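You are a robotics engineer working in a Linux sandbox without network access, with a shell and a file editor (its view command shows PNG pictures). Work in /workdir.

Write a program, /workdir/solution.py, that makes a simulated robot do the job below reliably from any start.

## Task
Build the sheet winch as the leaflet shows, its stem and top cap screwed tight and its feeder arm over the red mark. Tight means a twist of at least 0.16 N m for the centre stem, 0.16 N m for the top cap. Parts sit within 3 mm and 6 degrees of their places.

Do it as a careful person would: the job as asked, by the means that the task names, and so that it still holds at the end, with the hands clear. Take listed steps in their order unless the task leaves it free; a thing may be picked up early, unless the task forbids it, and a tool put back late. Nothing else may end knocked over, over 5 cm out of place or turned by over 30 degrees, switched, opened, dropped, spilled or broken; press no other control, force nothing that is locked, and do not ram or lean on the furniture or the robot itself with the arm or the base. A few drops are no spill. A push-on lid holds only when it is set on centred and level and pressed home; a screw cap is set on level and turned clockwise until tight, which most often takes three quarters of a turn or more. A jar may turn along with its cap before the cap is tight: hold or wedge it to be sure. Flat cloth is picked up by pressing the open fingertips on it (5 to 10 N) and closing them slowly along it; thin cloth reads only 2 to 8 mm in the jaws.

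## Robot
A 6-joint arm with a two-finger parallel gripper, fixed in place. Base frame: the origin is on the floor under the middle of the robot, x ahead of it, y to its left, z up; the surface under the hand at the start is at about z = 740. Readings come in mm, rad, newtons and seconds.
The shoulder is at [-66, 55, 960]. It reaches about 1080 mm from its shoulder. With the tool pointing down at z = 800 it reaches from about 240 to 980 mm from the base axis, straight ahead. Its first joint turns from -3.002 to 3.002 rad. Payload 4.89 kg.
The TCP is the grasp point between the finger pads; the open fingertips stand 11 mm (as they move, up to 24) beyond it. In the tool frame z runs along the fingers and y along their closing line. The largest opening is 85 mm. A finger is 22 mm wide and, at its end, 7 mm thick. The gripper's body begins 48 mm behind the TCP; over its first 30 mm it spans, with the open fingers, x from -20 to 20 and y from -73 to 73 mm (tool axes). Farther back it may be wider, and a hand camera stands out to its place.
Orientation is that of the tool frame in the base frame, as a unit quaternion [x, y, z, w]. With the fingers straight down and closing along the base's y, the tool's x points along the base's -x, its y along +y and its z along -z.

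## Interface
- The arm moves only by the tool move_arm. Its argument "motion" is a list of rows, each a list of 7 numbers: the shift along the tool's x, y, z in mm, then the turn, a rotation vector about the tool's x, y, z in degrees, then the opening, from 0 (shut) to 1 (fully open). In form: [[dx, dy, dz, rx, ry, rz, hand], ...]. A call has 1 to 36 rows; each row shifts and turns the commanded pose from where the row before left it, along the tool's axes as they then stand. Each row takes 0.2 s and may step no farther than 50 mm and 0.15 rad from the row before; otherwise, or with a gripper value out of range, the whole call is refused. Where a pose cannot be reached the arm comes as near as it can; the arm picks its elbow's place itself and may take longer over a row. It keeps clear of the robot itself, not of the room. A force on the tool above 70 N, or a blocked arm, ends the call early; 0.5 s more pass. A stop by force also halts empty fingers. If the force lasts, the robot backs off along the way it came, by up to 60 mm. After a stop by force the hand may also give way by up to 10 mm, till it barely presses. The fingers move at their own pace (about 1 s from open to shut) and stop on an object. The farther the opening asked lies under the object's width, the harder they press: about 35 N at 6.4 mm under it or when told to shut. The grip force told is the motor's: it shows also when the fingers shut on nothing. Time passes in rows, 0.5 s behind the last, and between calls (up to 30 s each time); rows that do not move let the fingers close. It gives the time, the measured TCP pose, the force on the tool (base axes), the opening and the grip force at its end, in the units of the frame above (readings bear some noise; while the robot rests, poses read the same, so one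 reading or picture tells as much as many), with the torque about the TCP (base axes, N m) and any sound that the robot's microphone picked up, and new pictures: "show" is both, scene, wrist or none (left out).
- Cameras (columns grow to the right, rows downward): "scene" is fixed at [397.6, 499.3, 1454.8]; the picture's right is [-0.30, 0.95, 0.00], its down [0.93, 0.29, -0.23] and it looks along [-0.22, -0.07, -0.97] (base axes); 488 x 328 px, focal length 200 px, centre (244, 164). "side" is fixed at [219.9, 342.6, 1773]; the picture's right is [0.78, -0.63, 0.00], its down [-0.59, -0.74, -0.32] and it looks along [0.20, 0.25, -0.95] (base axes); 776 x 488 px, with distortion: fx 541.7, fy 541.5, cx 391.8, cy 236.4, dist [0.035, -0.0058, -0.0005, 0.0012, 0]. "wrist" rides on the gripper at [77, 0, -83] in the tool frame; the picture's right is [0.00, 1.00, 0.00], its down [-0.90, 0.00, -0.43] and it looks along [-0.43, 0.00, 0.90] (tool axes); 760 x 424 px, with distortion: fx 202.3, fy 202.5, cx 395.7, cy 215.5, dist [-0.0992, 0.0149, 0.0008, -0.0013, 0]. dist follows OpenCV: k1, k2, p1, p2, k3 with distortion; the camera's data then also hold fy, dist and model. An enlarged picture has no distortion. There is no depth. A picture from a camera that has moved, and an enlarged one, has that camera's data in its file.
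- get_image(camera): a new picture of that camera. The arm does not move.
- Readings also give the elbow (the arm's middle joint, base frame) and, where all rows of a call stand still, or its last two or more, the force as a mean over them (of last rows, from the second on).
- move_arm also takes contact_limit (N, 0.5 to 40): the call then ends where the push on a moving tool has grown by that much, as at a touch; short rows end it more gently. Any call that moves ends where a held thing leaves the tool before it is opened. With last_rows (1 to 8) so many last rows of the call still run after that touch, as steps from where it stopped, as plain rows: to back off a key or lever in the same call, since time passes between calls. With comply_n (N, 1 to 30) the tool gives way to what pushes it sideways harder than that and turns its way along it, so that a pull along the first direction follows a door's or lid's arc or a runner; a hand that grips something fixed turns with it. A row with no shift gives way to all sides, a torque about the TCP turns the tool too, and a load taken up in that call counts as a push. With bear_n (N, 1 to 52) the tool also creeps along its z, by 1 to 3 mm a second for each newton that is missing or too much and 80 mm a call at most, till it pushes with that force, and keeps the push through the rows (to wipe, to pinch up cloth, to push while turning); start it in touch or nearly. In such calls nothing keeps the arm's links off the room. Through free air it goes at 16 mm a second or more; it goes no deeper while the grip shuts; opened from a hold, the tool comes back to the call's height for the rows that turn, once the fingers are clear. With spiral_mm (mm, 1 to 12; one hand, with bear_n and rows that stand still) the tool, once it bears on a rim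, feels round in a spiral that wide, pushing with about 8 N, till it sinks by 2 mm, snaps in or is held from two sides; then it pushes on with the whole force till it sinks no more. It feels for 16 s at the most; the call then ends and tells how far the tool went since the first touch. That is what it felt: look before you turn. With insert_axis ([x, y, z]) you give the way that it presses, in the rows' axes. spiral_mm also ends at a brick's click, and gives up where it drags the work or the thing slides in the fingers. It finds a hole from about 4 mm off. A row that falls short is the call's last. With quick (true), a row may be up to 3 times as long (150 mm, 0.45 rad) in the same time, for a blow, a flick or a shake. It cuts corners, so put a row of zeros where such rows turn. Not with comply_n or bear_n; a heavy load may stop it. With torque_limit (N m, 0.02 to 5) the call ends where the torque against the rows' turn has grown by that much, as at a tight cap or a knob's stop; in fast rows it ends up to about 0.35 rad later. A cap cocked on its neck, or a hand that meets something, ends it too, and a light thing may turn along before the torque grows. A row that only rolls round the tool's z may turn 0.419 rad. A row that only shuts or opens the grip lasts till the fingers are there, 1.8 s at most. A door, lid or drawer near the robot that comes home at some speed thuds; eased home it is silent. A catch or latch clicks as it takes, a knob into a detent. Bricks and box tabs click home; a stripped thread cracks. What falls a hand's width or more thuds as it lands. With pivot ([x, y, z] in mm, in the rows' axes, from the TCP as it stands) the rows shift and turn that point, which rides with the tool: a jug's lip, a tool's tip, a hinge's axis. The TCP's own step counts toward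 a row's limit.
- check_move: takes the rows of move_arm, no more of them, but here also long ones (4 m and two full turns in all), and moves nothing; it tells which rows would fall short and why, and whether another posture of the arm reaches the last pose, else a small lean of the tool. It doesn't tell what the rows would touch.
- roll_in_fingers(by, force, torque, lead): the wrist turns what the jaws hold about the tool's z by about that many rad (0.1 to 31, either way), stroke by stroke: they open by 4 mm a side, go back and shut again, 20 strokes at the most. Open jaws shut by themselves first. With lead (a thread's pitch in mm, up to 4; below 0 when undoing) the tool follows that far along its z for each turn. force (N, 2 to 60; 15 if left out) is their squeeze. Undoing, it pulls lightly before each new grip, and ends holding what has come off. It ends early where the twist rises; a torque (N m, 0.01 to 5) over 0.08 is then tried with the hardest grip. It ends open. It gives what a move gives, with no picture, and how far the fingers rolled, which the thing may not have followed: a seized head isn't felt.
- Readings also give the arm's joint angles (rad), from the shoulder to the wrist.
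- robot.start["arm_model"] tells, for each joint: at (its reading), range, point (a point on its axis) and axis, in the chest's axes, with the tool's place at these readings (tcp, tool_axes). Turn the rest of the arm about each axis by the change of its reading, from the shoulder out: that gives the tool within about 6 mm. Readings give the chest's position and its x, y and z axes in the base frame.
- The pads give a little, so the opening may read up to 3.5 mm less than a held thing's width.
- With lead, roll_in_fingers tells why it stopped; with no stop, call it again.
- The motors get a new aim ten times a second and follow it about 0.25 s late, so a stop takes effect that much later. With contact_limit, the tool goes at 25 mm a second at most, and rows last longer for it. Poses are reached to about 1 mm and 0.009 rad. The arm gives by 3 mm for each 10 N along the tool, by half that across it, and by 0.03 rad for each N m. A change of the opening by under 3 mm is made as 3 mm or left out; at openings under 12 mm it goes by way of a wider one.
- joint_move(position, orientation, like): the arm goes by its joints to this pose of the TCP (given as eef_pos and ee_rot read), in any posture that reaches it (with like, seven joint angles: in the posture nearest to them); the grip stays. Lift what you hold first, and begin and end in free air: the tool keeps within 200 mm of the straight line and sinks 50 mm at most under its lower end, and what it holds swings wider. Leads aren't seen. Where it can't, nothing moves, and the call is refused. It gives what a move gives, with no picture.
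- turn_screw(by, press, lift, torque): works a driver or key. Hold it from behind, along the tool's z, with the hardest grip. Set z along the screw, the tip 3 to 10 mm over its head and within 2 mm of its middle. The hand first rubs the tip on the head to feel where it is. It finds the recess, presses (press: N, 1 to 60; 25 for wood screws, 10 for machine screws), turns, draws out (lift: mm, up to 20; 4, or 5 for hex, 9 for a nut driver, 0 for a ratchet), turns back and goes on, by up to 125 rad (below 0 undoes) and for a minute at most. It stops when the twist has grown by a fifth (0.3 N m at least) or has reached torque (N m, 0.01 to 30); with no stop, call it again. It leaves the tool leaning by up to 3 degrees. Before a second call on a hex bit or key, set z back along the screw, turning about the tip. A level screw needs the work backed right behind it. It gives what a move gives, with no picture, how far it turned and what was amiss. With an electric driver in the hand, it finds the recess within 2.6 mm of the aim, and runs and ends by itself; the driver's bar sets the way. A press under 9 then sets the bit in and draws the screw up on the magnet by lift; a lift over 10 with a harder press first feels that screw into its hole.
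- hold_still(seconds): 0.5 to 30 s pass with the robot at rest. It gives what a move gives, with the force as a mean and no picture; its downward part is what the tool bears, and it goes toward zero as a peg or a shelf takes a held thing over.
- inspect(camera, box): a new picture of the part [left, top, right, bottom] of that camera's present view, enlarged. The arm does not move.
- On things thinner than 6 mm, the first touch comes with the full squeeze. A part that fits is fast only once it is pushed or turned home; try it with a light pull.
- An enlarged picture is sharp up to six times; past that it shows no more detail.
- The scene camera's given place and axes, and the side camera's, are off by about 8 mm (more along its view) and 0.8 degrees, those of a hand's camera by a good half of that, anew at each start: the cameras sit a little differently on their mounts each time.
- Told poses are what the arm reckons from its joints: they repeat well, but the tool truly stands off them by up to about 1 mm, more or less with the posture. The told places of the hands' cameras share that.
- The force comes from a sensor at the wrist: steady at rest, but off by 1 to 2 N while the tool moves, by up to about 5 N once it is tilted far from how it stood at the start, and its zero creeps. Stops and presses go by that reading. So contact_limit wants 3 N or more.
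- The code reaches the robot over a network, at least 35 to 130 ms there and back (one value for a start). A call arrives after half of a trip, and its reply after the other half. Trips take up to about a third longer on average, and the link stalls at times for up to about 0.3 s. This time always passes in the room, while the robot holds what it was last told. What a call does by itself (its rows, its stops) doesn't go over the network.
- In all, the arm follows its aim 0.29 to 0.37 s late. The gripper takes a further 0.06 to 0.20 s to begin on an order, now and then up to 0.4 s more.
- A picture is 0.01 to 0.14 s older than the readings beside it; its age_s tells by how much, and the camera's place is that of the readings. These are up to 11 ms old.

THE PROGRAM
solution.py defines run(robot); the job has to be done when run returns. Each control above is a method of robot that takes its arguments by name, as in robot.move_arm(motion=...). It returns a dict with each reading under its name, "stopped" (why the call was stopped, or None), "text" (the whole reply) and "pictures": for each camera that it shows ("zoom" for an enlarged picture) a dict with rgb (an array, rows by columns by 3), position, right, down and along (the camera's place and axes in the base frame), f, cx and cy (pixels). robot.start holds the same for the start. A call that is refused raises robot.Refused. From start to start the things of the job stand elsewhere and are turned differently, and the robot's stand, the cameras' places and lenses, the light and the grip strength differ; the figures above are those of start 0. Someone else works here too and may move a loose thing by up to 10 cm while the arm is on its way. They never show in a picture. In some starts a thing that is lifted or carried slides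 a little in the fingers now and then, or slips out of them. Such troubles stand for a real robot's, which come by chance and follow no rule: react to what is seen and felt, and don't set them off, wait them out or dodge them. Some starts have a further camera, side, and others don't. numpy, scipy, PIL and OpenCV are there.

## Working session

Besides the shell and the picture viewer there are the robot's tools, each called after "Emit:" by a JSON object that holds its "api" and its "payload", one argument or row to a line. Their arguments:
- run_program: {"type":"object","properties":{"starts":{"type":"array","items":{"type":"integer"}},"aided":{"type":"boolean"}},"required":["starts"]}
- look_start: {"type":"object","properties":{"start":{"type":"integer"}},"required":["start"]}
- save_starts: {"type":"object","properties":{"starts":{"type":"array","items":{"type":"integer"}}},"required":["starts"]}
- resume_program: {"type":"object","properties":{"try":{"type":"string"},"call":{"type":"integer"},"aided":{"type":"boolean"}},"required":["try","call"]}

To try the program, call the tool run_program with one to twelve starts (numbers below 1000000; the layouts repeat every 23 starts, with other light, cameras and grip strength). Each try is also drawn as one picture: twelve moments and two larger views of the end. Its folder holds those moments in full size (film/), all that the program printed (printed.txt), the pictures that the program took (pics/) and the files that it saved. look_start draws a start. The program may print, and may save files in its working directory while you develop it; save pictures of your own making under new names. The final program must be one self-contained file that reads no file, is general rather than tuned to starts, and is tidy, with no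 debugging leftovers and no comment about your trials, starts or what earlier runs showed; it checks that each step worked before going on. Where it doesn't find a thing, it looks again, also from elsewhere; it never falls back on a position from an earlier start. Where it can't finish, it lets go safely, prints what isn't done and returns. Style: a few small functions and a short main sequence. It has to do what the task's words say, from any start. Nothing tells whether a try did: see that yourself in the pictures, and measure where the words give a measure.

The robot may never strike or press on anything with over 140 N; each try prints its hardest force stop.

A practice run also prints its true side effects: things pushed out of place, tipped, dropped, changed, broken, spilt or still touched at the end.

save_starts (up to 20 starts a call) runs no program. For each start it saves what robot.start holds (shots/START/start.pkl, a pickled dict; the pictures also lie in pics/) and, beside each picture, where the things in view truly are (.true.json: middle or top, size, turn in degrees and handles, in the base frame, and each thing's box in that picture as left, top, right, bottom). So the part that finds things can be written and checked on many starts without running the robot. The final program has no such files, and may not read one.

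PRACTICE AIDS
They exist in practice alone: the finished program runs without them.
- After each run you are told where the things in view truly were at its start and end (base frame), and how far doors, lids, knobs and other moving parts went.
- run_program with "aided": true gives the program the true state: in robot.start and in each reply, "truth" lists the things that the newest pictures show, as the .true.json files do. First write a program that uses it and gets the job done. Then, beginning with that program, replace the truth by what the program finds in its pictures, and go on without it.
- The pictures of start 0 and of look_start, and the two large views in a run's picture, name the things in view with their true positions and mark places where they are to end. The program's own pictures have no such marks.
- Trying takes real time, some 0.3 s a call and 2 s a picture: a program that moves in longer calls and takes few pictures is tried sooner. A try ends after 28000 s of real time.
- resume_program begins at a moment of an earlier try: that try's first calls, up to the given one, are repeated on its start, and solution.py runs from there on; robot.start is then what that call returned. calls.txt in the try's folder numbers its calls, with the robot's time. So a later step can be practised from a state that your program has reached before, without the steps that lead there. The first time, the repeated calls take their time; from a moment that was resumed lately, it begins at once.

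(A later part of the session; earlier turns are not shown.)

```bash
cd /workdir; for s in 23 24 25 26 27 28 29 30 31 32 33 34; do echo "== $s"; grep -n -i "roll" runs/023_start$s/log.txt | cut -c1-330; done
```

```text
== 23
7:[  111   415]   picked slant -20.0 tool -19.8 open 26 w 12.0 roll -0.01 grasp [-0.9 -2.  40.5] score 0.81 true-est [-1.   0.6 -0.5] tilt 0 yaw -103.0 z [740.0, 769.0]
14:[  155   493]   picked slant 0.0 tool 0.3 open 26 w 11.6 roll -0.02 grasp [-0.4  0.  39.4] score 0.87 true-est [-0.2  1.3 -0.6] tilt 0 yaw 144.0 z [740.0, 769.0]
20:[  196   552]   picked slant -0.1 tool 0.3 open 42.5 w 27.9 roll -0.0 grasp [-0.4  0.7 26.6] score 0.83 true-est [ 0.   0.8 -0.1] tilt 0 yaw -134.0 z [740.0, 754.0]
26:[  244   622]   picked slant -0.0 tool 0.0 open 42.5 w 27.9 roll -0.66 grasp [-0.1 -0.5 27.1] score 0.79 true-est [-0.1 -0.1 -0. ] tilt 0 yaw -45.0 z [740.0, 754.0]
33:[  290   686]   picked slant -49.2 tool 47.0 open 40.4 w 26.8 roll -2.72 grasp [-13.8  -0.4  76.6] score 0.90 true-est [-0.5  1.   0.2] tilt 96 yaw 145.0 z [721.0, 799.0]
38:[  320   808]     roll: fingers rolled: 18.326 | strokes: 7
39:[  387   832]     roll: fingers rolled: 0.314 | strokes: 2 | stopped: the twist at the wrist rose to the torque asked for
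44:[  447   878]   picked slant -19.8 tool -20.1 open 36.8 w 22.0 roll -0.0 grasp [  0.   -2.2 142.8] score 0.67 true-est [-0.7  0.3 -0.6] tilt 0 yaw -36.0 z [744.0, 871.0]
50:[  495   947]   picked slant 0.1 tool 0.5 open 61 w 46.7 roll 0.09 grasp [ 0.1  0.6 21.9] score 0.86 true-est [-0.1  0.4 -0.1] tilt 0 yaw -36.0 z [754.0, 758.0]
56:[  542  1014]   picked slant -0.1 tool 1.4 open 51.7 w 37.6 roll -0.01 grasp [-0.6 -0.1 28.6] score 0.67 true-est [ 0.4  0.9 -0.3] tilt 0 yaw 74.0 z [740.0, 760.0]
62:[  602  1097]   picked slant -0.2 tool -0.2 open 50.4 w 36.5 roll -0.02 grasp [ 0.3  0.5 25.7] score 0.91 true-est [-0.4 -0.2 -0.1] tilt 0 yaw 125.0 z [740.0, 752.0]
68:[  659  1179]   picked slant -0.0 tool 1.3 open 51.7 w 37.6 roll 0.03 grasp [ 0.1 -0.1 28.9] score 0.73 true-est [-1.  -0.  -0.3] tilt 0 yaw -171.0 z [740.0, 760.0]
74:[  703  1250]   picked slant -0.1 tool 0.2 open 54 w 39.5 roll -0.04 grasp [ -0.2  -0.1 114.1] score 0.84 true-est [ 0.7  1.4 -0.1] tilt 0 yaw -33.0 z [740.0, 850.0]
81:[  756  1331]   picked slant 0.0 tool 0.6 open 84 w 69.5 roll 0.06 grasp [-0.2 -0.4 18.3] score 0.85 true-est [ 0.6  0.6 -0.7] tilt 0 yaw -175.0 z [740.0, 749.0]
87:[  799  1387]   picked slant -0.1 tool -0.4 open 65.6 w 52.1 roll 0.89 grasp [ 0.6 -0.1 22.7] score 0.80 true-est [ 0.2  1.3 -0.3] tilt 0 yaw -140.0 z [740.0, 746.0]
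93:[  847  1452]   picked slant -10.1 tool -9.6 open 84 w 69.9 roll 0.08 grasp [-0.1  0.2 19.5] score 0.77 true-est [-0.8  0.6 -0.2] tilt 0 yaw -38.0 z [740.0, 750.0]
99:[  888  1511]   picked slant 10.1 tool -7.8 open 61.3 w 47.7 roll -0.03 grasp [ 0.6 -0.1 23.7] score 0.78 true-est [ 0.5  1.2 -0.7] tilt 19 yaw 132.0 z [720.0, 768.0]
105:[  940  1580]   picked slant -0.1 tool 0.4 open 58 w 44.1 roll -0.03 grasp [ 0.5 -0.4 26.7] score 0.73 true-est [-0.5  0.9 -0.6] tilt 0 yaw -178.0 z [740.0, 759.0]
110:[  968  1748]     roll: fingers rolled: 18.326 | strokes: 7
111:[ 1036  1782]     roll: fingers rolled: 0.314 | strokes: 2 | stopped: the twist at the wrist rose to the torque asked for
== 24
7:[  109   413]   picked slant -0.2 tool -0.2 open 26 w 12.1 roll -0.05 grasp [-0.2  0.2 39.2] score 0.82 true-est [ 0.2 -0.3 -0.6] tilt 0 yaw 60.0 z [740.0, 769.0]
14:[  152   494]   picked slant -0.1 tool 0.4 open 26 w 11.7 roll -0.06 grasp [ 0.4 -0.2 38.1] score 0.71 true-est [ 0.8 -1.  -0.6] tilt 0 yaw -97.0 z [740.0, 769.0]
21:[  196   566]   picked slant -0.0 tool 0.1 open 42.5 w 27.9 roll 0.05 grasp [ 0.5  0.2 27.1] score 0.77 true-est [ 0.8 -1.  -0.1] tilt 0 yaw 71.0 z [740.0, 754.0]
28:[  239   629]   picked slant 0.1 tool 0.6 open 42.5 w 28.4 roll 0.05 grasp [-0.8 -0.4 26.8] score 0.77 true-est [ 0.4 -0.9 -0.1] tilt 0 yaw 104.0 z [740.0, 754.0]
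38:[  322   746]   picked slant 57.1 tool -38.7 open 33.4 w 26.8 roll 0.01 grasp [-16.2  -2.7  64.4] score 0.53 true-est [ 0.5  0.1 -1. ] tilt 96 yaw -38.0 z [719.0, 799.0]
43:[  357   871]     roll: fingers rolled: 18.326 | strokes: 7
44:[  422   894]     roll: fingers rolled: 0.314 | strokes: 2 | stopped: the twist at the wrist rose to the torque asked for
49:[  480   944]   picked slant -0.3 tool 0.4 open 36.8 w 22.0 roll 0.04 grasp [  0.7  -0.  140.9] score 0.78 true-est [-0.3 -0.6 -0.5] tilt 0 yaw -69.0 z [744.0, 871.0]
55:[  526  1013]   picked slant -0.1 tool 0.5 open 61 w 46.4 roll 0.01 grasp [ 0.1 -0.7 21.9] score 0.82 true-est [ 0.1 -0.  -0.1] tilt 0 yaw -37.0 z [754.0, 758.0]
61:[  575  1080]   picked slant -0.1 tool 1.6 open 51.7 w 37.6 roll 0.1 grasp [-0.6  0.7 28.6] score 0.68 true-est [ 0.6 -0.4 -0.3] tilt 0 yaw -46.0 z [740.0, 760.0]
67:[  630  1161]   picked slant 0.2 tool -0.1 open 50.4 w 36.3 roll 0.04 grasp [ 0.1  0.4 26.3] score 0.88 true-est [ 0.7 -0.4 -0.1] tilt 0 yaw 49.0 z [740.0, 752.0]
73:[  684  1247]   picked slant -0.1 tool 1.9 open 51.7 w 37.6 roll -0.12 grasp [ 0.1 -0.5 28.7] score 0.68 true-est [ 0.1 -0.7 -0.4] tilt 0 yaw -56.0 z [740.0, 760.0]
79:[  732  1314]   picked slant -20.0 tool -19.8 open 54 w 40.0 roll -0.0 grasp [ -1.5  -0.5 115.2] score 0.73 true-est [ 0.1 -0.1 -0.1] tilt 0 yaw -15.0 z [740.0, 850.0]
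86:[  780  1390]   picked slant 0.0 tool 0.3 open 84 w 70.0 roll 0.08 grasp [-0.1  0.  17.4] score 0.79 true-est [-0.1 -0.2 -0.6] tilt 0 yaw -153.0 z [740.0, 749.0]
92:[  824  1450]   picked slant 0.0 tool -0.4 open 65.6 w 51.9 roll -0.03 grasp [ 0.   0.1 22.8] score 0.77 true-est [ 0.6 -0.4 -0.1] tilt 0 yaw 91.0 z [740.0, 746.0]
98:[  864  1511]   picked slant 0.1 tool 0.3 open 84 w 69.5 roll -0.03 grasp [-0.3 -0.2 18.2] score 0.76 true-est [-0.1 -0.  -0.1] tilt 0 yaw -75.0 z [740.0, 750.0]
104:[  909  1574]   picked slant -10.0 tool 8.0 open 61.3 w 48.0 roll -0.98 grasp [ 1.1 -0.1 23.5] score 0.62 true-est [ 0.8 -0.5 -0.4] tilt 19 yaw 7.0 z [720.0, 768.0]
110:[  954  1631]   picked slant -0.1 tool 0.1 open 58 w 44.0 roll -0.04 grasp [ 0.4 -0.4 27.1] score 0.75 true-est [-0.4 -1.  -0.6] tilt 0 yaw 49.0 z [740.0, 759.0]
115:[  984  1796]     roll: fingers rolled: 18.326 | strokes: 7
116:[ 1052  1832]     roll: fingers rolled: 0.314 | strokes: 2 | stopped: the twist at the wrist rose to the torque asked for
== 25
7:[  104   441]   picked slant -0.1 tool 0.2 open 26 w 12.0 roll 0.02 grasp [-0.3 -0.1 39.2] score 0.83 true-est [ 0.9 -1.  -0.6] tilt 0 yaw 51.0 z [740.0, 769.0]
14:[  149   503]   picked slant -0.0 tool 0.3 open 26 w 12.0 roll 0.04 grasp [ 0.1 -0.4 38.5] score 0.81 true-est [ 0.6 -0.7 -0.6] tilt 0 yaw 13.0 z [740.0, 769.0]
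23:[  218   620]   picked slant 0.0 tool -0.0 open 42.5 w 28.0 roll -0.0 grasp [ 0.   0.2 26.9] score 0.78 true-est [ 1. -1. -0.] tilt 0 yaw -29.0 z [740.0, 754.0]
30:[  262   682]   picked slant 0.0 tool 0.2 open 42.5 w 28.4 roll -0.03 grasp [ 0.1 -0.3 26.4] score 0.81 true-est [ 0.5 -0.9 -0.1] tilt 0 yaw 73.0 z [740.0, 754.0]
37:[  307   742]   picked slant -78.1 tool 18.4 open 40.4 w 26.8 roll -0.32 grasp [-14.5  -0.2  66. ] score 0.85 true-est [ 0.7 -0.9  0.2] tilt 96 yaw 116.0 z [728.0, 792.0]
44:[  349   803]   picked slant -48.8 tool 47.8 open 40.4 w 26.8 roll 0.68 grasp [-13.   -0.2  76.6] score 0.83 true-est [1.1 0.  0.4] tilt 96 yaw -75.0 z [720.0, 799.0]
51:[  386   933]     roll: fingers rolled: 18.326 | strokes: 7
52:[  453   955]     roll: fingers rolled: 0.401 | strokes: 2 | stopped: the twist at the wrist rose to the torque asked for
57:[  510  1000]   picked slant -10.1 tool -10.2 open 36.8 w 22.4 roll -0.02 grasp [ -0.6  -1.4 141.6] score 0.66 true-est [ 0.9 -0.2 -0.5] tilt 0 yaw -61.0 z [744.0, 871.0]
63:[  558  1066]   picked slant -0.1 tool 0.4 open 61 w 46.8 roll 0.08 grasp [-0.6 -0.1 22.6] score 0.86 true-est [ 0.9 -0.6 -0.1] tilt 0 yaw -40.0 z [754.0, 758.0]
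69:[  605  1134]   picked slant -0.0 tool 1.0 open 51.7 w 37.6 roll -0.03 grasp [ 0.   0.  28.5] score 0.66 true-est [ 1.1 -0.2 -0.3] tilt 0 yaw 179.0 z [740.0, 760.0]
73:[  657  1227]   picked slant -38.0 tool -38.0 open 51.7 w 37.6 roll -0.04 grasp [ 8.2  0.3 29.9] score 0.60 true-est [ 0.7 -0.4 -1. ] tilt 0 yaw -177.0 z [792.0, 812.0]
80:[  717  1326]   picked slant 0.0 tool 0.0 open 50.4 w 36.0 roll -0.08 grasp [-0.1  0.1 25.9] score 0.89 true-est [ 0.7 -1.1 -0.1] tilt 0 yaw 175.0 z [740.0, 752.0]
96:[  825  1493]   picked slant 0.0 tool 0.3 open 51.7 w 37.6 roll -0.08 grasp [-0.  -0.3 28.2] score 0.63 true-est [ 1.4 -0.2 -0.3] tilt 0 yaw 27.0 z [740.0, 760.0]
102:[  872  1558]   picked slant -10.1 tool -9.8 open 54 w 40.0 roll 0.01 grasp [ -0.3  -0.4 113.8] score 0.77 true-est [ 0.8 -0.1 -0.1] tilt 0 yaw 23.0 z [740.0, 850.0]
108:[  924  1638]   picked slant -0.1 tool 0.6 open 84 w 70.0 roll 0.07 grasp [-0.3 -0.1 17.8] score 0.84 true-est [-0.1 -0.6 -0.6] tilt 0 yaw 43.0 z [740.0, 749.0]
115:[  966  1697]   picked slant -0.2 tool -0.6 open 65.6 w 52.0 roll -0.04 grasp [-0.1 -0.3 21.9] score 0.77 true-est [ 0.2 -0.2 -0.1] tilt 0 yaw -106.0 z [740.0, 746.0]
121:[ 1010  1749]   picked slant 0.1 tool 0.4 open 84 w 70.0 roll -0.05 grasp [ 0.3 -0.3 19.1] score 0.71 true-est [ 0.9 -0.3 -0.2] tilt 0 yaw -83.0 z [740.0, 750.0]
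127:[ 1051  1801]   picked slant -9.9 tool 8.2 open 61.3 w 48.0 roll 1.25 grasp [ 0.2 -0.6 22.7] score 0.73 true-est [ 0.2 -0.4 -0.6] tilt 19 yaw -149.0 z [720.0, 768.0]
133:[ 1091  1845]   picked slant -0.1 tool 0.2 open 58 w 44.0 roll 0.01 grasp [ 0.1  0.1 26.7] score 0.71 true-est [ 0.1 -0.3 -0.7] tilt 0 yaw 71.0 z [740.0, 759.0]
138:[ 1115  2029]     roll: fingers rolled: 18.326 | strokes: 7
139:[ 1184  2086]     roll: fingers rolled: 0.314 | strokes: 2 | stopped: the twist at the wrist rose to the torque asked for
== 26
7:[  111   439]   picked slant -0.1 tool -0.1 open 26 w 12.1 roll 0.08 grasp [ 0.9  0.1 39.2] score 0.90 true-est [ 0.1 -0.9 -0.5] tilt 0 yaw -133.0 z [740.0, 769.0]
16:[  164   523]   picked slant -0.0 tool -0.1 open 26 w 12.1 roll 0.09 grasp [-0.1  0.3 38.9] score 0.95 true-est [ 0.9 -1.4 -0.5] tilt 0 yaw -76.0 z [740.0, 769.0]
23:[  211   594]   picked slant -0.0 tool -0.4 open 42.5 w 28.4 roll 0.04 grasp [ 0.  -0.2 27.6] score 0.81 true-est [ 1.  -0.8 -0.1] tilt 0 yaw 35.0 z [740.0, 754.0]
30:[  256   655]   picked slant -20.1 tool -19.9 open 42.5 w 28.4 roll 0.02 grasp [-0.6 -1.7 28.6] score 0.85 true-est [ 0.5 -1.4 -0. ] tilt 0 yaw -18.0 z [740.0, 754.0]
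36:[  302   717]   picked slant -57.0 tool 39.2 open 40.4 w 26.8 roll 1.89 grasp [-16.6   0.4  74.9] score 0.88 true-est [ 1.1 -2.3  0.2] tilt 96 yaw -65.0 z [727.0, 792.0]
41:[  342   860]     roll: fingers rolled: 18.326 | strokes: 7
42:[  410   884]     roll: fingers rolled: 0.628 | strokes: 2 | stopped: the twist at the wrist rose to the torque asked for
47:[  472   937]   picked slant 0.3 tool -0.8 open 36.8 w 22.4 roll -0.0 grasp [  0.4   0.4 140.8] score 0.59 true-est [ 0.6 -1.2 -0.6] tilt 0 yaw -50.0 z [744.0, 871.0]
54:[  523  1008]   picked slant 0.0 tool 0.1 open 61 w 46.9 roll 0.07 grasp [ 0.2 -0.3 22.7] score 0.90 true-est [ 0.2 -1.4 -0.1] tilt 0 yaw -70.0 z [754.0, 758.0]
68:[  612  1154]   picked slant 0.1 tool 0.1 open 51.7 w 37.6 roll -0.07 grasp [-0.4  0.1 28.1] score 0.84 true-est [ 0.7 -1.4 -0.2] tilt 0 yaw 62.0 z [740.0, 760.0]
82:[  696  1282]   picked slant -0.1 tool -0.4 open 50.4 w 36.1 roll 0.03 grasp [-0.8  0.4 25.5] score 0.92 true-est [ 0.1 -1.1 -0.2] tilt 0 yaw -28.0 z [740.0, 752.0]
94:[  780  1407]   picked slant -0.1 tool -0.8 open 51.7 w 37.2 roll -0.07 grasp [ 0.4 -0.5 28.9] score 0.82 true-est [ 0.8 -1.4 -0.2] tilt 0 yaw 127.0 z [740.0, 760.0]
100:[  830  1476]   picked slant 0.1 tool -0.3 open 54 w 40.0 roll 0.08 grasp [  0.7  -0.1 112.2] score 0.85 true-est [-0.2 -1.  -0.4] tilt 0 yaw -140.0 z [740.0, 850.0]
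107:[  883  1558]   picked slant 0.2 tool -0.1 open 84 w 70.0 roll -0.05 grasp [ 0.4 -0.2 18.2] score 0.90 true-est [-0.2 -1.6 -0.7] tilt 0 yaw 100.0 z [740.0, 749.0]
114:[  928  1616]   picked slant -0.2 tool -0.6 open 65.6 w 51.9 roll 0.03 grasp [-0.  -0.6 22.5] score 0.84 true-est [ 0.2 -1.6 -0.5] tilt 0 yaw -148.0 z [740.0, 746.0]
121:[  974  1676]   picked slant 0.1 tool 0.1 open 84 w 69.5 roll 0.01 grasp [-0.2  0.2 19.4] score 0.82 true-est [-0.1 -1.5 -0.1] tilt 0 yaw 76.0 z [740.0, 750.0]
128:[ 1025  1740]   picked slant -20.3 tool -7.9 open 61.3 w 48.0 roll 1.34 grasp [ 1.1  1.2 24.8] score 0.59 true-est [ 0.5 -2.  -0.1] tilt 12 yaw -120.0 z [727.0, 769.0]
134:[ 1072  1797]   picked slant 0.0 tool -0.2 open 58 w 44.0 roll -0.07 grasp [ 0.3  0.4 26.5] score 0.83 true-est [ 0.6 -1.1 -0.6] tilt 0 yaw -33.0 z [740.0, 759.0]
139:[ 1099  2002]     roll: fingers rolled: 18.326 | strokes: 7
140:[ 1168  2059]     roll: fingers rolled: 0.14 | strokes: 2 | stopped: the twist at the wrist rose to the torque asked for
== 27
7:[  113   458]   picked slant 0.0 tool 0.2 open 26 w 11.6 roll -0.9 grasp [ 0.  -0.5 38.9] score 0.91 true-est [-0.8  0.4 -0.6] tilt 0 yaw 18.0 z [740.0, 769.0]
14:[  160   535]   picked slant 0.2 tool 0.1 open 26 w 12.1 roll -0.03 grasp [ 0.6 -0.1 38.4] score 0.81 true-est [-0.4  0.5 -0.6] tilt 0 yaw -103.0 z [740.0, 769.0]
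21:[  204   606]   picked slant -0.2 tool 0.1 open 42.5 w 28.4 roll -0.08 grasp [-0.5 -0.2 27. ] score 0.81 true-est [-0.3  0.2 -0. ] tilt 0 yaw -28.0 z [740.0, 754.0]
28:[  252   676]   picked slant -0.0 tool 0.1 open 42.5 w 28.1 roll 0.06 grasp [-0.4 -0.2 27.7] score 0.79 true-est [-0.7  0.4 -0. ] tilt 0 yaw 121.0 z [740.0, 754.0]
35:[  301   742]   picked slant -48.9 tool 47.7 open 40.4 w 26.9 roll -1.89 grasp [-13.6  -0.9  76.2] score 0.93 true-est [-0.6  0.6  0.3] tilt 96 yaw -91.0 z [721.0, 799.0]
40:[  332   871]     roll: fingers rolled: 18.326 | strokes: 7
41:[  398   896]     roll: fingers rolled: 0.314 | strokes: 2 | stopped: the twist at the wrist rose to the torque asked for
46:[  460   955]   picked slant 0.2 tool -0.2 open 36.8 w 22.4 roll -0.03 grasp [  0.5  -0.1 141. ] score 0.82 true-est [-0.8 -0.7 -0.6] tilt 0 yaw -57.0 z [744.0, 871.0]
53:[  509  1026]   picked slant 0.0 tool 0.2 open 61 w 46.8 roll 0.01 grasp [-0.5 -0.  22.3] score 0.86 true-est [-0.1  0.2 -0.1] tilt 0 yaw -10.0 z [754.0, 758.0]
60:[  561  1094]   picked slant 0.5 tool -0.0 open 61 w 46.8 roll -1.08 grasp [-0.5  0.2 22.6] score 0.80 true-est [-0.2  1.1 -0.1] tilt 0 yaw -49.0 z [740.0, 744.0]
66:[  606  1158]   picked slant 0.3 tool -0.7 open 51.7 w 37.6 roll 0.01 grasp [-0.3 -0.1 28.1] score 0.71 true-est [ 0.   0.5 -0.1] tilt 0 yaw -115.0 z [740.0, 760.0]
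78:[  696  1312]   picked slant 0.2 tool -0.3 open 50.4 w 36.4 roll 0.02 grasp [ 0.3  0.1 25. ] score 0.90 true-est [ 0.1  0.4 -0.1] tilt 0 yaw 146.0 z [740.0, 752.0]
86:[  766  1420]   picked slant 0.1 tool 1.5 open 51.7 w 37.6 roll 0.08 grasp [-0.1  0.2 28.5] score 0.76 true-est [-0.6  0.6 -0.2] tilt 0 yaw -26.0 z [740.0, 760.0]
97:[  856  1568]   picked slant 0.2 tool -0.2 open 54 w 40.0 roll 0.05 grasp [  0.6  -0.1 113.3] score 0.75 true-est [-0.2  0.2 -0.3] tilt 0 yaw 51.0 z [740.0, 850.0]
104:[  908  1643]   picked slant -0.1 tool 0.3 open 84 w 70.0 roll -0.07 grasp [-0.2 -0.6 17.5] score 0.85 true-est [-0.5  0.5 -0.6] tilt 0 yaw 16.0 z [740.0, 749.0]
110:[  949  1688]   picked slant 0.0 tool -0.5 open 65.6 w 52.0 roll -0.06 grasp [ 0.6 -0.8 21.6] score 0.77 true-est [-0.5  0.  -0.2] tilt 0 yaw -121.0 z [740.0, 746.0]
< truncated lines 104-168 >
...t at the wrist rose to the torque asked for
44:[  432   906]   picked slant 0.0 tool 0.2 open 36.8 w 22.0 roll -0.03 grasp [  0.5   0.4 140.4] score 0.78 true-est [ 0.5 -0.7 -0.6] tilt 0 yaw -44.0 z [744.0, 871.0]
50:[  478   970]   picked slant -0.1 tool 0.4 open 61 w 46.8 roll 0.07 grasp [-0.  -0.2 22.2] score 0.86 true-est [ 0.5 -0.1 -0. ] tilt 0 yaw -54.0 z [754.0, 758.0]
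56:[  524  1034]   picked slant -0.0 tool 0.6 open 51.7 w 37.2 roll 0.08 grasp [-0.2 -0.1 28.4] score 0.74 true-est [ 1.   0.2 -0.2] tilt 0 yaw -55.0 z [740.0, 760.0]
62:[  589  1136]   picked slant 0.3 tool -0.3 open 50.4 w 36.0 roll 0.04 grasp [ 0.   0.2 26. ] score 0.92 true-est [ 1.  -0.1 -0.1] tilt 0 yaw -151.0 z [740.0, 752.0]
68:[  632  1197]   picked slant -20.1 tool -19.3 open 51.7 w 37.6 roll -0.01 grasp [-1.4 -1.1 31. ] score 0.77 true-est [ 0.1 -0.5 -0.1] tilt 0 yaw -84.0 z [740.0, 760.0]
74:[  680  1265]   picked slant 0.1 tool 0.2 open 54 w 39.6 roll 0.08 grasp [  0.    0.2 113.3] score 0.84 true-est [ 1.   0.3 -0.1] tilt 0 yaw -116.0 z [740.0, 850.0]
81:[  729  1341]   picked slant -0.1 tool 0.5 open 84 w 70.0 roll -0.04 grasp [ 0.1  0.1 18.5] score 0.83 true-est [ 0.8  0.3 -0.6] tilt 0 yaw 6.0 z [740.0, 749.0]
88:[  771  1404]   picked slant -0.1 tool -0.7 open 65.6 w 52.0 roll -0.04 grasp [-0.3  0.1 22.8] score 0.81 true-est [ 1.3 -0.2 -0.2] tilt 0 yaw -55.0 z [740.0, 746.0]
94:[  810  1466]   picked slant -0.3 tool 0.3 open 84 w 69.6 roll -0.01 grasp [-0.4 -0.4 18.6] score 0.82 true-est [ 0.3 -0.4 -0.1] tilt 0 yaw 6.0 z [740.0, 750.0]
100:[  850  1525]   picked slant 10.0 tool -7.9 open 61.3 w 47.6 roll 0.69 grasp [ 0.4  0.8 22.5] score 0.79 true-est [ 1.1  0.3 -0.5] tilt 19 yaw 64.0 z [720.0, 768.0]
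107:[  895  1597]   picked slant -0.1 tool 0.0 open 58 w 44.0 roll -0.04 grasp [ 0.2 -0.3 27.2] score 0.76 true-est [ 1.1 -0.3 -0.6] tilt 0 yaw -88.0 z [740.0, 759.0]
112:[  922  1780]     roll: fingers rolled: 18.326 | strokes: 7
113:[  988  1816]     roll: fingers rolled: 0.157 | strokes: 2 | stopped: the twist at the wrist rose to the torque asked for
== 31
7:[  111   451]   picked slant 0.1 tool 0.2 open 26 w 11.6 roll -0.02 grasp [-0.1  0.2 38.9] score 0.91 true-est [-0.7 -0.3 -0.6] tilt 0 yaw 60.0 z [740.0, 769.0]
14:[  162   542]   picked slant 0.1 tool -0.0 open 26 w 11.6 roll 0.04 grasp [-0.3  0.1 38.9] score 0.88 true-est [-1.   0.2 -0.5] tilt 0 yaw -167.0 z [740.0, 769.0]
21:[  205   615]   picked slant -0.4 tool 0.2 open 42.5 w 28.3 roll 0.05 grasp [-0.4  0.1 26.3] score 0.80 true-est [-0.9 -0.4 -0.1] tilt 0 yaw -9.0 z [740.0, 754.0]
28:[  252   684]   picked slant -0.2 tool 0.1 open 42.5 w 28.3 roll 0.05 grasp [ 0.2  0.2 26.4] score 0.79 true-est [-0.8 -0.6 -0.1] tilt 0 yaw -126.0 z [740.0, 754.0]
35:[  293   744]   picked slant -49.1 tool 43.3 open 40.4 w 26.8 roll -2.1 grasp [-14.6   0.1  76.4] score 0.85 true-est [-0.5 -0.  -0.4] tilt 92 yaw 77.0 z [732.0, 793.0]
40:[  328   865]     roll: fingers rolled: 18.326 | strokes: 7
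41:[  394   889]     roll: fingers rolled: 0.314 | strokes: 2 | stopped: the twist at the wrist rose to the torque asked for
46:[  455   947]   picked slant 0.1 tool -0.1 open 36.8 w 22.0 roll 0.02 grasp [ -0.4   0.2 140.8] score 0.73 true-est [-1.  -0.1 -0.6] tilt 0 yaw -51.0 z [744.0, 871.0]
52:[  498  1010]   picked slant 0.1 tool 0.6 open 61 w 46.8 roll -0.05 grasp [ 0.4  1.5 21.6] score 0.89 true-est [-0.8  0.2 -0.1] tilt 0 yaw -49.0 z [754.0, 758.0]
58:[  545  1078]   picked slant -0.2 tool 1.1 open 51.7 w 37.2 roll 0.04 grasp [-0.4 -0.  29.2] score 0.79 true-est [-0.9  0.9 -0.2] tilt 0 yaw -74.0 z [740.0, 760.0]
64:[  598  1155]   picked slant 0.0 tool 0.0 open 50.4 w 36.4 roll 0.0 grasp [ 0.6 -0.  25.4] score 0.91 true-est [-1.   0.3 -0.1] tilt 0 yaw 128.0 z [740.0, 752.0]
70:[  657  1242]   picked slant -0.1 tool 1.5 open 51.7 w 37.6 roll -0.02 grasp [ 0.3 -0.1 29.3] score 0.80 true-est [-0.9  0.5 -0.2] tilt 0 yaw 86.0 z [740.0, 760.0]
76:[  711  1314]   picked slant 0.1 tool -0.1 open 54 w 39.6 roll -0.07 grasp [ -0.1  -0.4 113.1] score 0.85 true-est [-0.8  1.5 -0.3] tilt 0 yaw 8.0 z [740.0, 850.0]
83:[  763  1398]   picked slant -0.1 tool 0.1 open 84 w 69.5 roll 0.04 grasp [ 0.7 -0.1 17.7] score 0.90 true-est [-1.2  0.4 -0.6] tilt 0 yaw 26.0 z [740.0, 749.0]
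90:[  802  1455]   picked slant -0.0 tool -0.4 open 65.6 w 52.0 roll -0.02 grasp [ 0.1 -0.1 22.8] score 0.88 true-est [-0.4  0.8 -0.2] tilt 0 yaw 65.0 z [740.0, 746.0]
97:[  846  1525]   picked slant -0.1 tool 0.3 open 84 w 69.5 roll -0.29 grasp [-0.7  0.4 19.1] score 0.79 true-est [-0.5 -0.1 -0.1] tilt 0 yaw 136.0 z [740.0, 750.0]
104:[  886  1582]   picked slant -10.3 tool 8.3 open 61.3 w 48.0 roll 1.29 grasp [ 0.7 -0.6 23.9] score 0.79 true-est [ 0.3  0.6 -0.5] tilt 19 yaw -178.0 z [720.0, 768.0]
111:[  933  1651]   picked slant -0.1 tool 0.0 open 58 w 43.6 roll -0.09 grasp [ 0.7 -0.4 26.9] score 0.83 true-est [-0.7 -0.1 -0.6] tilt 0 yaw -158.0 z [740.0, 759.0]
116:[  956  1818]     roll: fingers rolled: 18.326 | strokes: 7
117:[ 1025  1858]     roll: fingers rolled: 0.314 | strokes: 2 | stopped: the twist at the wrist rose to the torque asked for
== 32
7:[  107   396]   picked slant 0.1 tool 0.5 open 26 w 12.0 roll 0.05 grasp [ 0.   0.6 39.5] score 0.91 true-est [ 1.   0.8 -0.6] tilt 0 yaw 113.0 z [740.0, 769.0]
16:[  162   485]   picked slant -0.3 tool 0.6 open 26 w 11.5 roll -0.07 grasp [ 0.4 -0.  39.3] score 0.81 true-est [ 1.2  1.1 -0.6] tilt 0 yaw 7.0 z [740.0, 769.0]
23:[  219   585]   picked slant 0.1 tool -0.0 open 42.5 w 28.3 roll -1.49 grasp [-0.7 -0.5 26.7] score 0.80 true-est [ 0.9  0.9 -0. ] tilt 0 yaw -109.0 z [740.0, 754.0]
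32:[  286   683]   picked slant -0.1 tool 0.1 open 42.5 w 28.3 roll -0.05 grasp [-0.2 -0.5 27.2] score 0.80 true-est [ 0.5  1.3 -0.1] tilt 0 yaw -170.0 z [740.0, 754.0]
39:[  338   759]   picked slant -57.1 tool 39.4 open 40.4 w 26.9 roll 0.2 grasp [-17.    0.1  75.3] score 0.91 true-est [0.5 0.8 0.4] tilt 96 yaw -73.0 z [719.0, 800.0]
44:[  365   882]     roll: fingers rolled: 18.326 | strokes: 7
45:[  431   969]     roll: fingers rolled: 12.147 | strokes: 8
46:[  513  1011]     roll: fingers rolled: 4.922 | strokes: 4 | stopped: the twist at the wrist rose to the torque asked for
51:[  585  1067]   picked slant -0.1 tool -1.6 open 36.8 w 22.1 roll -0.02 grasp [  0.2  -0.3 140.6] score 0.44 true-est [-0.7 -0.6 -0.8] tilt 0 yaw -82.0 z [744.0, 871.0]
64:[  707  1230]   picked slant -0.0 tool 0.5 open 61 w 46.8 roll 1.09 grasp [-1.   0.2 21. ] score 0.85 true-est [ 0.2  1.1 -0.2] tilt 0 yaw -79.0 z [754.0, 758.0]
72:[  770  1327]   picked slant -0.1 tool 2.3 open 51.7 w 37.2 roll -0.01 grasp [ 0.6 -0.5 29.3] score 0.77 true-est [ 1.3  0.4 -0.3] tilt 0 yaw -165.0 z [740.0, 760.0]
78:[  827  1413]   picked slant 0.1 tool 0.3 open 50.4 w 35.9 roll -0.03 grasp [ 0.3 -0.2 25. ] score 0.91 true-est [-0.1  0.6 -0. ] tilt 0 yaw 118.0 z [740.0, 752.0]
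86:[  894  1513]   picked slant -0.2 tool 1.1 open 51.7 w 37.2 roll 0.03 grasp [-0.1  1.  27.8] score 0.80 true-est [ 1.2  1.5 -0.3] tilt 0 yaw 54.0 z [740.0, 760.0]
92:[  940  1581]   picked slant -0.2 tool 0.2 open 54 w 39.7 roll 0.02 grasp [ -0.2  -0.1 113.8] score 0.83 true-est [-0.4  0.3 -0.1] tilt 0 yaw 115.0 z [740.0, 850.0]
99:[  994  1660]   picked slant -0.1 tool 0.9 open 84 w 69.9 roll 0.04 grasp [-0.4  0.7 18.1] score 0.84 true-est [ 0.4  0.4 -0.7] tilt 0 yaw 50.0 z [740.0, 749.0]
105:[ 1038  1711]   picked slant 0.3 tool -0.3 open 65.6 w 51.7 roll 0.01 grasp [ 0.4  0.6 22.3] score 0.80 true-est [ 0.1  0.2 -0.1] tilt 0 yaw -99.0 z [740.0, 746.0]
112:[ 1081  1760]   picked slant -0.1 tool 0.3 open 84 w 69.9 roll 0.03 grasp [-0.4 -0.3 19.8] score 0.82 true-est [-0.4  0.1 -0.2] tilt 0 yaw -17.0 z [740.0, 750.0]
118:[ 1132  1823]   picked slant -19.9 tool -10.0 open 61.3 w 48.1 roll -2.55 grasp [ 0.6 -0.9 24.2] score 0.57 true-est [0.6 0.4 0.3] tilt 12 yaw 97.0 z [727.0, 769.0]
124:[ 1180  1876]   picked slant -0.0 tool 0.2 open 58 w 43.7 roll -0.08 grasp [-0.   0.3 26.5] score 0.81 true-est [ 0.6  0.2 -0.7] tilt 0 yaw 52.0 z [740.0, 759.0]
129:[ 1207  2074]     roll: fingers rolled: 18.326 | strokes: 7
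130:[ 1276  2128]     roll: fingers rolled: 0.314 | strokes: 2 | stopped: the twist at the wrist rose to the torque asked for
== 33
7:[  106   418]   picked slant 0.1 tool -0.1 open 26 w 11.9 roll 0.53 grasp [ 0.2  0.7 39.8] score 0.79 true-est [-0.4 -0.4 -0.6] tilt 0 yaw 33.0 z [740.0, 769.0]
14:[  152   484]   picked slant 0.1 tool -0.0 open 26 w 11.9 roll 0.06 grasp [ 0.   0.1 38.7] score 0.83 true-est [-0.2 -0.5 -0.6] tilt 0 yaw -58.0 z [740.0, 769.0]
22:[  245   635]   picked slant -77.8 tool 12.0 open 26 w 11.9 roll -1.55 grasp [ 2.9 22.5 28. ] score 0.38 true-est [-1.2 -0.7 -0.1] tilt 90 yaw -128.0 z [738.0, 754.0]
29:[  278   679]   picked slant -45.0 tool 45.0 open 26 w 11.6 roll 0.14 grasp [ -0.3 -20.4  39.3] score 0.67 true-est [ 0.6 -1.7 -0.1] tilt 90 yaw 90.0 z [739.0, 753.0]
35:[  330   751]   picked slant -0.0 tool -0.1 open 42.5 w 28.4 roll -0.2 grasp [ 0.1 -0.4 26.2] score 0.84 true-est [-0.1 -0.8 -0. ] tilt 0 yaw -63.0 z [740.0, 754.0]
41:[  379   817]   picked slant 0.0 tool -0.0 open 42.5 w 28.4 roll -0.09 grasp [-0.2 -0.5 27. ] score 0.82 true-est [-0.5 -0.9 -0. ] tilt 0 yaw 31.0 z [740.0, 754.0]
48:[  423   870]   picked slant -48.8 tool 47.6 open 40.4 w 26.7 roll 1.5 grasp [-14.2   0.   76.5] score 0.90 true-est [-0.3  0.1  0.5] tilt 96 yaw -96.0 z [725.0, 794.0]
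53:[  454   987]     roll: fingers rolled: 18.326 | strokes: 7
54:[  520  1026]     roll: fingers rolled: 3.334 | strokes: 4 | stopped: it turns too hard, or the strokes slip, at about 0.25 N m
56:[  558  1042]     roll: fingers rolled: 0.0 | strokes: 2 | stopped: the twist at the wrist rose to the torque asked for
61:[  610  1093]   picked slant -0.2 tool 0.1 open 36.8 w 22.4 roll 0.02 grasp [ -0.2  -0.5 141.1] score 0.82 true-est [-0.6 -0.5 -0.5] tilt 0 yaw -49.0 z [744.0, 871.0]
67:[  656  1154]   picked slant -0.1 tool 0.1 open 61 w 46.7 roll 0.02 grasp [-0.1  0.1 22.3] score 0.87 true-est [-0.4 -1.  -0.1] tilt 0 yaw -39.0 z [754.0, 758.0]
73:[  703  1222]   picked slant 0.2 tool 1.4 open 51.7 w 37.3 roll 0.08 grasp [-0.4  0.2 27.9] score 0.71 true-est [-0.  -0.4 -0.3] tilt 0 yaw 79.0 z [740.0, 760.0]
79:[  756  1313]   picked slant -0.2 tool -0.1 open 50.4 w 36.5 roll 0.06 grasp [-0.2  0.  25.6] score 0.92 true-est [-0.3 -0.7 -0.1] tilt 0 yaw -8.0 z [740.0, 752.0]
95:[  863  1485]   picked slant -0.1 tool 0.0 open 51.7 w 37.3 roll -0.07 grasp [-0.   0.1 28.1] score 0.68 true-est [ 0.4 -0.1 -0.4] tilt 0 yaw 31.0 z [740.0, 760.0]
101:[  912  1557]   picked slant -19.9 tool -19.9 open 54 w 40.0 roll 0.01 grasp [ -0.9  -1.1 114.7] score 0.76 true-est [-0.1  0.3 -0.1] tilt 0 yaw 92.0 z [740.0, 850.0]
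108:[  967  1639]   picked slant 0.1 tool 0.3 open 84 w 69.7 roll 0.08 grasp [-0.2  0.2 17.8] score 0.83 true-est [ 0.2 -0.3 -0.5] tilt 0 yaw -132.0 z [740.0, 749.0]
115:[ 1008  1690]   picked slant -0.1 tool -0.2 open 65.6 w 52.1 roll 0.76 grasp [ 0.7  0.6 22.5] score 0.79 true-est [-0.3  0.  -0.3] tilt 0 yaw 39.0 z [740.0, 746.0]
121:[ 1052  1746]   picked slant -0.0 tool 0.5 open 84 w 69.9 roll -0.03 grasp [-0.5  0.  18.8] score 0.76 true-est [ 0.4 -0.  -0.1] tilt 0 yaw -17.0 z [740.0, 750.0]
128:[ 1097  1794]   picked slant -10.0 tool 8.4 open 61.3 w 48.1 roll 1.53 grasp [ 0.5  0.2 23.2] score 0.73 true-est [ 0.2 -0.1 -0.5] tilt 19 yaw -142.0 z [720.0, 768.0]
134:[ 1144  1845]   picked slant 0.1 tool -0.1 open 58 w 43.5 roll 0.06 grasp [-0.1 -0.5 27.3] score 0.81 true-est [ 0.3 -0.2 -0.6] tilt 0 yaw -151.0 z [740.0, 759.0]
139:[ 1167  2046]     roll: fingers rolled: 18.326 | strokes: 7
140:[ 1235  2096]     roll: fingers rolled: 0.157 | strokes: 2 | stopped: the twist at the wrist rose to the torque asked for
== 34
7:[  108   410]   picked slant -30.0 tool -29.8 open 26 w 12.0 roll -0.01 grasp [-2.6 -5.1 40.6] score 0.96 true-est [-0.5 -0.8 -0.5] tilt 0 yaw 82.0 z [740.0, 769.0]
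14:[  155   495]   picked slant -0.1 tool 0.8 open 26 w 12.0 roll 0.01 grasp [-0.2 -0.4 38.3] score 0.90 true-est [ 0.1  0.5 -0.6] tilt 0 yaw 114.0 z [740.0, 769.0]
21:[  205   571]   picked slant -0.2 tool -0.3 open 42.5 w 28.4 roll -0.08 grasp [ 0.5  0.4 26.8] score 0.82 true-est [ 0.   0.6 -0.1] tilt 0 yaw 146.0 z [740.0, 754.0]
28:[  252   643]   picked slant -0.2 tool -0.0 open 42.5 w 28.4 roll -0.01 grasp [ 0.  -0.1 26.6] score 0.79 true-est [-0.1 -0.2 -0.1] tilt 0 yaw 35.0 z [740.0, 754.0]
35:[  299   709]   picked slant -48.9 tool 47.5 open 40.4 w 26.8 roll 1.2 grasp [-14.4  -0.3  76.2] score 0.86 true-est [ 0.1 -0.   0.5] tilt 96 yaw -133.0 z [720.0, 800.0]
40:[  328   832]     roll: fingers rolled: 18.326 | strokes: 7
41:[  394   856]     roll: fingers rolled: 0.332 | strokes: 2 | stopped: the twist at the wrist rose to the torque asked for
46:[  457   917]   picked slant 0.1 tool -0.1 open 36.8 w 22.4 roll -0.04 grasp [  0.1   0.5 140.7] score 0.73 true-est [-0.1 -0.6 -0.6] tilt 0 yaw -46.0 z [744.0, 871.0]
52:[  506   992]   picked slant 0.1 tool 0.3 open 61 w 46.8 roll -0.01 grasp [-0.8 -0.4 22.5] score 0.88 true-est [-0.1 -0.  -0. ] tilt 0 yaw -56.0 z [754.0, 758.0]
58:[  547  1050]   picked slant 0.2 tool 0.6 open 51.7 w 37.6 roll 0.01 grasp [ 0.2  0.1 27.9] score 0.76 true-est [-0.  -0.  -0.2] tilt 0 yaw 38.0 z [740.0, 760.0]
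64:[  607  1136]   picked slant 0.3 tool -0.2 open 50.4 w 36.4 roll -0.04 grasp [-0.   0.4 25.6] score 0.91 true-est [-0.1  0.2 -0.1] tilt 0 yaw 80.0 z [740.0, 752.0]
70:[  660  1216]   picked slant 0.3 tool -0.2 open 51.7 w 37.6 roll -0.03 grasp [ 0.7 -0.5 29.1] score 0.78 true-est [ 0.3 -0.1 -0.2] tilt 0 yaw 62.0 z [740.0, 760.0]
76:[  706  1279]   picked slant -0.0 tool 0.0 open 54 w 40.0 roll 0.08 grasp [  0.1  -0.7 112.4] score 0.83 true-est [ 0.3  1.2 -0.2] tilt 0 yaw 134.0 z [740.0, 850.0]
83:[  764  1365]   picked slant 0.1 tool 0.1 open 84 w 70.0 roll 0.46 grasp [-0.  -0.3 17.3] score 0.81 true-est [-0.3  0.7 -0.6] tilt 0 yaw 134.0 z [740.0, 749.0]
90:[  811  1428]   picked slant -9.9 tool -10.4 open 65.6 w 52.0 roll -0.05 grasp [-0.3  0.2 23.8] score 0.83 true-est [ 0.5  0.6 -0.3] tilt 0 yaw 171.0 z [740.0, 746.0]
96:[  853  1487]   picked slant 0.1 tool 0.1 open 84 w 69.6 roll 0.08 grasp [ 0.4 -0.1 19. ] score 0.81 true-est [-0.1  0.8 -0.1] tilt 0 yaw -132.0 z [740.0, 750.0]
102:[  894  1543]   picked slant -10.1 tool 8.5 open 61.3 w 48.0 roll 1.47 grasp [ 0.  -0.9 24. ] score 0.74 true-est [ 0.2 -0.1 -0.5] tilt 19 yaw -179.0 z [720.0, 768.0]
108:[  939  1606]   picked slant 0.1 tool -0.1 open 58 w 43.6 roll -0.06 grasp [ 0.3  0.  26.1] score 0.79 true-est [ 0.1  0.2 -0.5] tilt 0 yaw -137.0 z [740.0, 759.0]
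113:[  964  1776]     roll: fingers rolled: 18.326 | strokes: 7
114:[ 1031  1814]     roll: fingers rolled: 0.175 | strokes: 2 | stopped: the twist at the wrist rose to the torque asked for
```

```bash
cd /workdir; cat > dev/e14.py <<'EOF'
def show(robot, tag, r=None):
    o = robot.get_image(camera='scene')
    L = {t['name']: t for t in o.get('truth') or []}
    print(tag, {k: (L[k]['yaw'], L[k]['centre'][2]) for k in ('centre stem', 'feeder arm', 'top cap') if k in L})
    if r: print('   ', r['text'][r['text'].find('fingers rolled'):].replace('\n', ' | ')[:200], r['wrist_torque'], r['ft_force'])
def run(robot):
    show(robot, 'before')
    for by, tw in PLAN:
        r = robot.roll_in_fingers(by=by, force=20, torque=tw, lead=1.5)
        show(robot, f'roll {by} {tw}', r)
EOF
echo "PLAN=[(13,0.22),(13,0.22)]" > /tmp/plan.py; cat dev/e14.py /tmp/plan.py > solution.py; grep -n roll_in runs/024_start*/calls.txt | cut -c1-100
```

```text
runs/024_start12/calls.txt:218:218 477.1 s roll_in_fingers
runs/024_start12/calls.txt:219:219 515.5 s roll_in_fingers
runs/024_start12/calls.txt:550:550 1142.9 s roll_in_fingers
runs/024_start12/calls.txt:551:551 1181.7 s roll_in_fingers
runs/024_start13/calls.txt:179:179 378.5 s roll_in_fingers
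runs/024_start13/calls.txt:180:180 415.5 s roll_in_fingers
runs/024_start13/calls.txt:521:521 1053.5 s roll_in_fingers
runs/024_start13/calls.txt:522:522 1091.5 s roll_in_fingers
runs/024_start14/calls.txt:210:210 442.9 s roll_in_fingers
runs/024_start14/calls.txt:211:211 480.9 s roll_in_fingers
runs/024_start14/calls.txt:578:578 1199.6 s roll_in_fingers
runs/024_start14/calls.txt:579:579 1238.7 s roll_in_fingers
runs/024_start15/calls.txt:189:189 411.7 s roll_in_fingers
runs/024_start15/calls.txt:190:190 449.6 s roll_in_fingers
runs/024_start15/calls.txt:603:603 1200.5 s roll_in_fingers
runs/024_start15/calls.txt:604:604 1240.2 s roll_in_fingers
runs/024_start16/calls.txt:217:217 443.5 s roll_in_fingers
runs/024_start16/calls.txt:218:218 480.8 s roll_in_fingers
runs/024_start16/calls.txt:528:528 1084.7 s roll_in_fingers
runs/024_start16/calls.txt:529:529 1124.3 s roll_in_fingers
runs/024_start17/calls.txt:176:176 392.7 s roll_in_fingers
runs/024_start17/calls.txt:177:177 431.3 s roll_in_fingers
runs/024_start17/calls.txt:535:535 1171.7 s roll_in_fingers
runs/024_start17/calls.txt:536:536 1210.9 s roll_in_fingers
runs/024_start19/calls.txt:206:206 428.5 s roll_in_fingers
runs/024_start19/calls.txt:207:207 466.2 s roll_in_fingers
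runs/024_start19/calls.txt:550:550 1154.3 s roll_in_fingers
runs/024_start19/calls.txt:551:551 1193.5 s roll_in_fingers
runs/024_start20/calls.txt:185:185 406.8 s roll_in_fingers
runs/024_start20/calls.txt:186:186 444.6 s roll_in_fingers
runs/024_start20/calls.txt:560:560 1173.0 s roll_in_fingers
runs/024_start20/calls.txt:561:561 1211.7 s roll_in_fingers
runs/024_start21/calls.txt:197:197 412.0 s roll_in_fingers
runs/024_start21/calls.txt:198:198 447.9 s roll_in_fingers
runs/024_start21/calls.txt:526:526 1061.3 s roll_in_fingers
runs/024_start21/calls.txt:527:527 1100.0 s roll_in_fingers
runs/024_start22/calls.txt:183:183 388.0 s roll_in_fingers
runs/024_start22/calls.txt:184:184 425.4 s roll_in_fingers
runs/024_start22/calls.txt:612:612 1344.1 s roll_in_fingers
runs/024_start22/calls.txt:613:613 1383.4 s roll_in_fingers
runs/024_start28/calls.txt:172:172 386.1 s roll_in_fingers
runs/024_start28/calls.txt:173:173 453.0 s roll_in_fingers
runs/024_start28/calls.txt:174:174 522.9 s roll_in_fingers
runs/024_start28/calls.txt:528:528 1202.0 s roll_in_fingers
runs/024_start28/calls.txt:529:529 1243.1 s roll_in_fingers
```

Emit:
{"api": "resume_program", "payload": {
  "try": "024_start19",
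  "call": 549,
  "aided": true
}}

```text
start 19: the program ran to its end; ended at 1194 s after 5 calls; force stops 0; side effects: none; picture: runs/025_start19/film.png
truly, at the start (base frame, mm): gear pin middle [433.0, 459.0, 754.0], turned 52.0 degrees; winch gear middle [22.0, 899.0, 747.0], turned 48.0 degrees; gear pin middle [462.0, 560.0, 754.0], turned 19.0 degrees; winch gear middle [303.0, 855.0, 747.0], turned 44.0 degrees; main shaft middle [205.0, 762.0, 807.0], turned -40.0 degrees; drum washer middle [175.0, 596.0, 756.0], turned -38.0 degrees; roller bearing middle [391.0, 646.0, 750.0], turned -63.0 degrees; roller bearing middle [2.0, 807.0, 750.0], turned -78.0 degrees; bearing spacer middle [10.0, 554.0, 746.0], turned 26.0 degrees; ribbed drum middle [668.0, 355.0, 795.0], turned 55.0 degrees; lower jaw middle [235.0, 311.0, 744.0], turned 113.0 degrees; stripper ring middle [448.0, 391.0, 743.0], turned -22.0 degrees; upper jaw middle [398.0, 170.0, 745.0], turned 154.0 degrees; feeder arm middle [569.0, 274.0, 744.0], turned 49.0 degrees; centre stem middle [150.0, 685.0, 760.0], turned 114.0 degrees; top cap middle [476.0, 623.0, 749.0], turned 130.0 degrees
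truly, at the end (base frame, mm): gear pin middle [325.0, 510.0, 766.0], turned 142.0 degrees; winch gear middle [325.0, 509.0, 769.0], turned 78.0 degrees; gear pin middle [283.0, 551.0, 766.0], turned 109.0 degrees; winch gear middle [283.0, 551.0, 769.0], turned 88.0 degrees; main shaft middle [304.0, 530.0, 837.0], turned -56.0 degrees; drum washer middle [304.0, 530.0, 790.0], turned -65.0 degrees; roller bearing middle [304.0, 530.0, 834.0], turned -71.0 degrees; roller bearing middle [304.0, 530.0, 802.0], turned -116.0 degrees; bearing spacer middle [304.0, 530.0, 818.0], turned -10.0 degrees; ribbed drum middle [304.0, 530.0, 818.0], turned 76.0 degrees; lower jaw middle [304.0, 530.0, 854.0], turned 118.0 degrees; stripper ring middle [304.0, 530.0, 861.0], turned -12.0 degrees; upper jaw middle [304.0, 530.0, 869.0], turned -169.0 degrees; feeder arm middle [296.0, 524.0, 867.0], turned -53.0 degrees; centre stem middle [304.0, 530.0, 825.0], turned -80.0 degrees; top cap middle [304.0, 530.0, 892.0], turned 131.0 degrees
before {'centre stem': (-72.0, 825.0), 'feeder arm': (-45.0, 867.0), 'top cap': (129.0, 897.0)}
roll 13 0.22 {'centre stem': (-72.0, 825.0), 'feeder arm': (-45.0, 867.0), 'top cap': (105.0, 893.0)}
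    fingers rolled: 13.003 | strokes: 6 [0.06, -0.02, -0.01] [-0.1, -0.4, -0.1]
roll 13 0.22 {'centre stem': (-80.0, 825.0), 'feeder arm': (-53.0, 867.0), 'top cap': (131.0, 892.0)}
    fingers rolled: 5.76 | strokes: 5 | stopped: the twist at the wrist rose to the torque asked for [0.01, -0.04, -0.01] [-0.2, -0.2, -0.1]
```

```bash
cd /workdir; cat > dev/e15.py <<'EOF'
import numpy as np
def yaws(robot):
    o = robot.get_image(camera='scene')
    L = {t['name']: t for t in o.get('truth') or []}
    return [L[k]['yaw'] for k in ('centre stem', 'feeder arm', 'top cap') if k in L]
def run(robot):
    print('before', yaws(robot), robot.start['joint angles'] if 'joint angles' in robot.start else list(robot.start))
    r = robot.roll_in_fingers(by=4.6, force=20, torque=0.07, lead=1.5)
    print(r['text'])
    print(yaws(robot))
    r = robot.move_arm(motion=[[0,0,0,0,0,-8,r['gripper_width']/85]]*8)
    r = robot.move_arm(motion=[[0,0,0,0,0,0,0]])
    r = robot.hold_still(seconds=0.5)
    print('gripped', r['gripper_width'], r['grip_force'], r['wrist_torque'], yaws(robot))
    for k in range(34):
        r = robot.move_arm(motion=[[0,0,0.0125,0,0,3,0]])
        print(3*(k+1), r['wrist_torque'], r['ft_force'], yaws(robot))
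        if abs(r['wrist_torque'][2]) > 0.42: break
EOF
cp dev/e15.py solution.py
```

```text
(no output)
```

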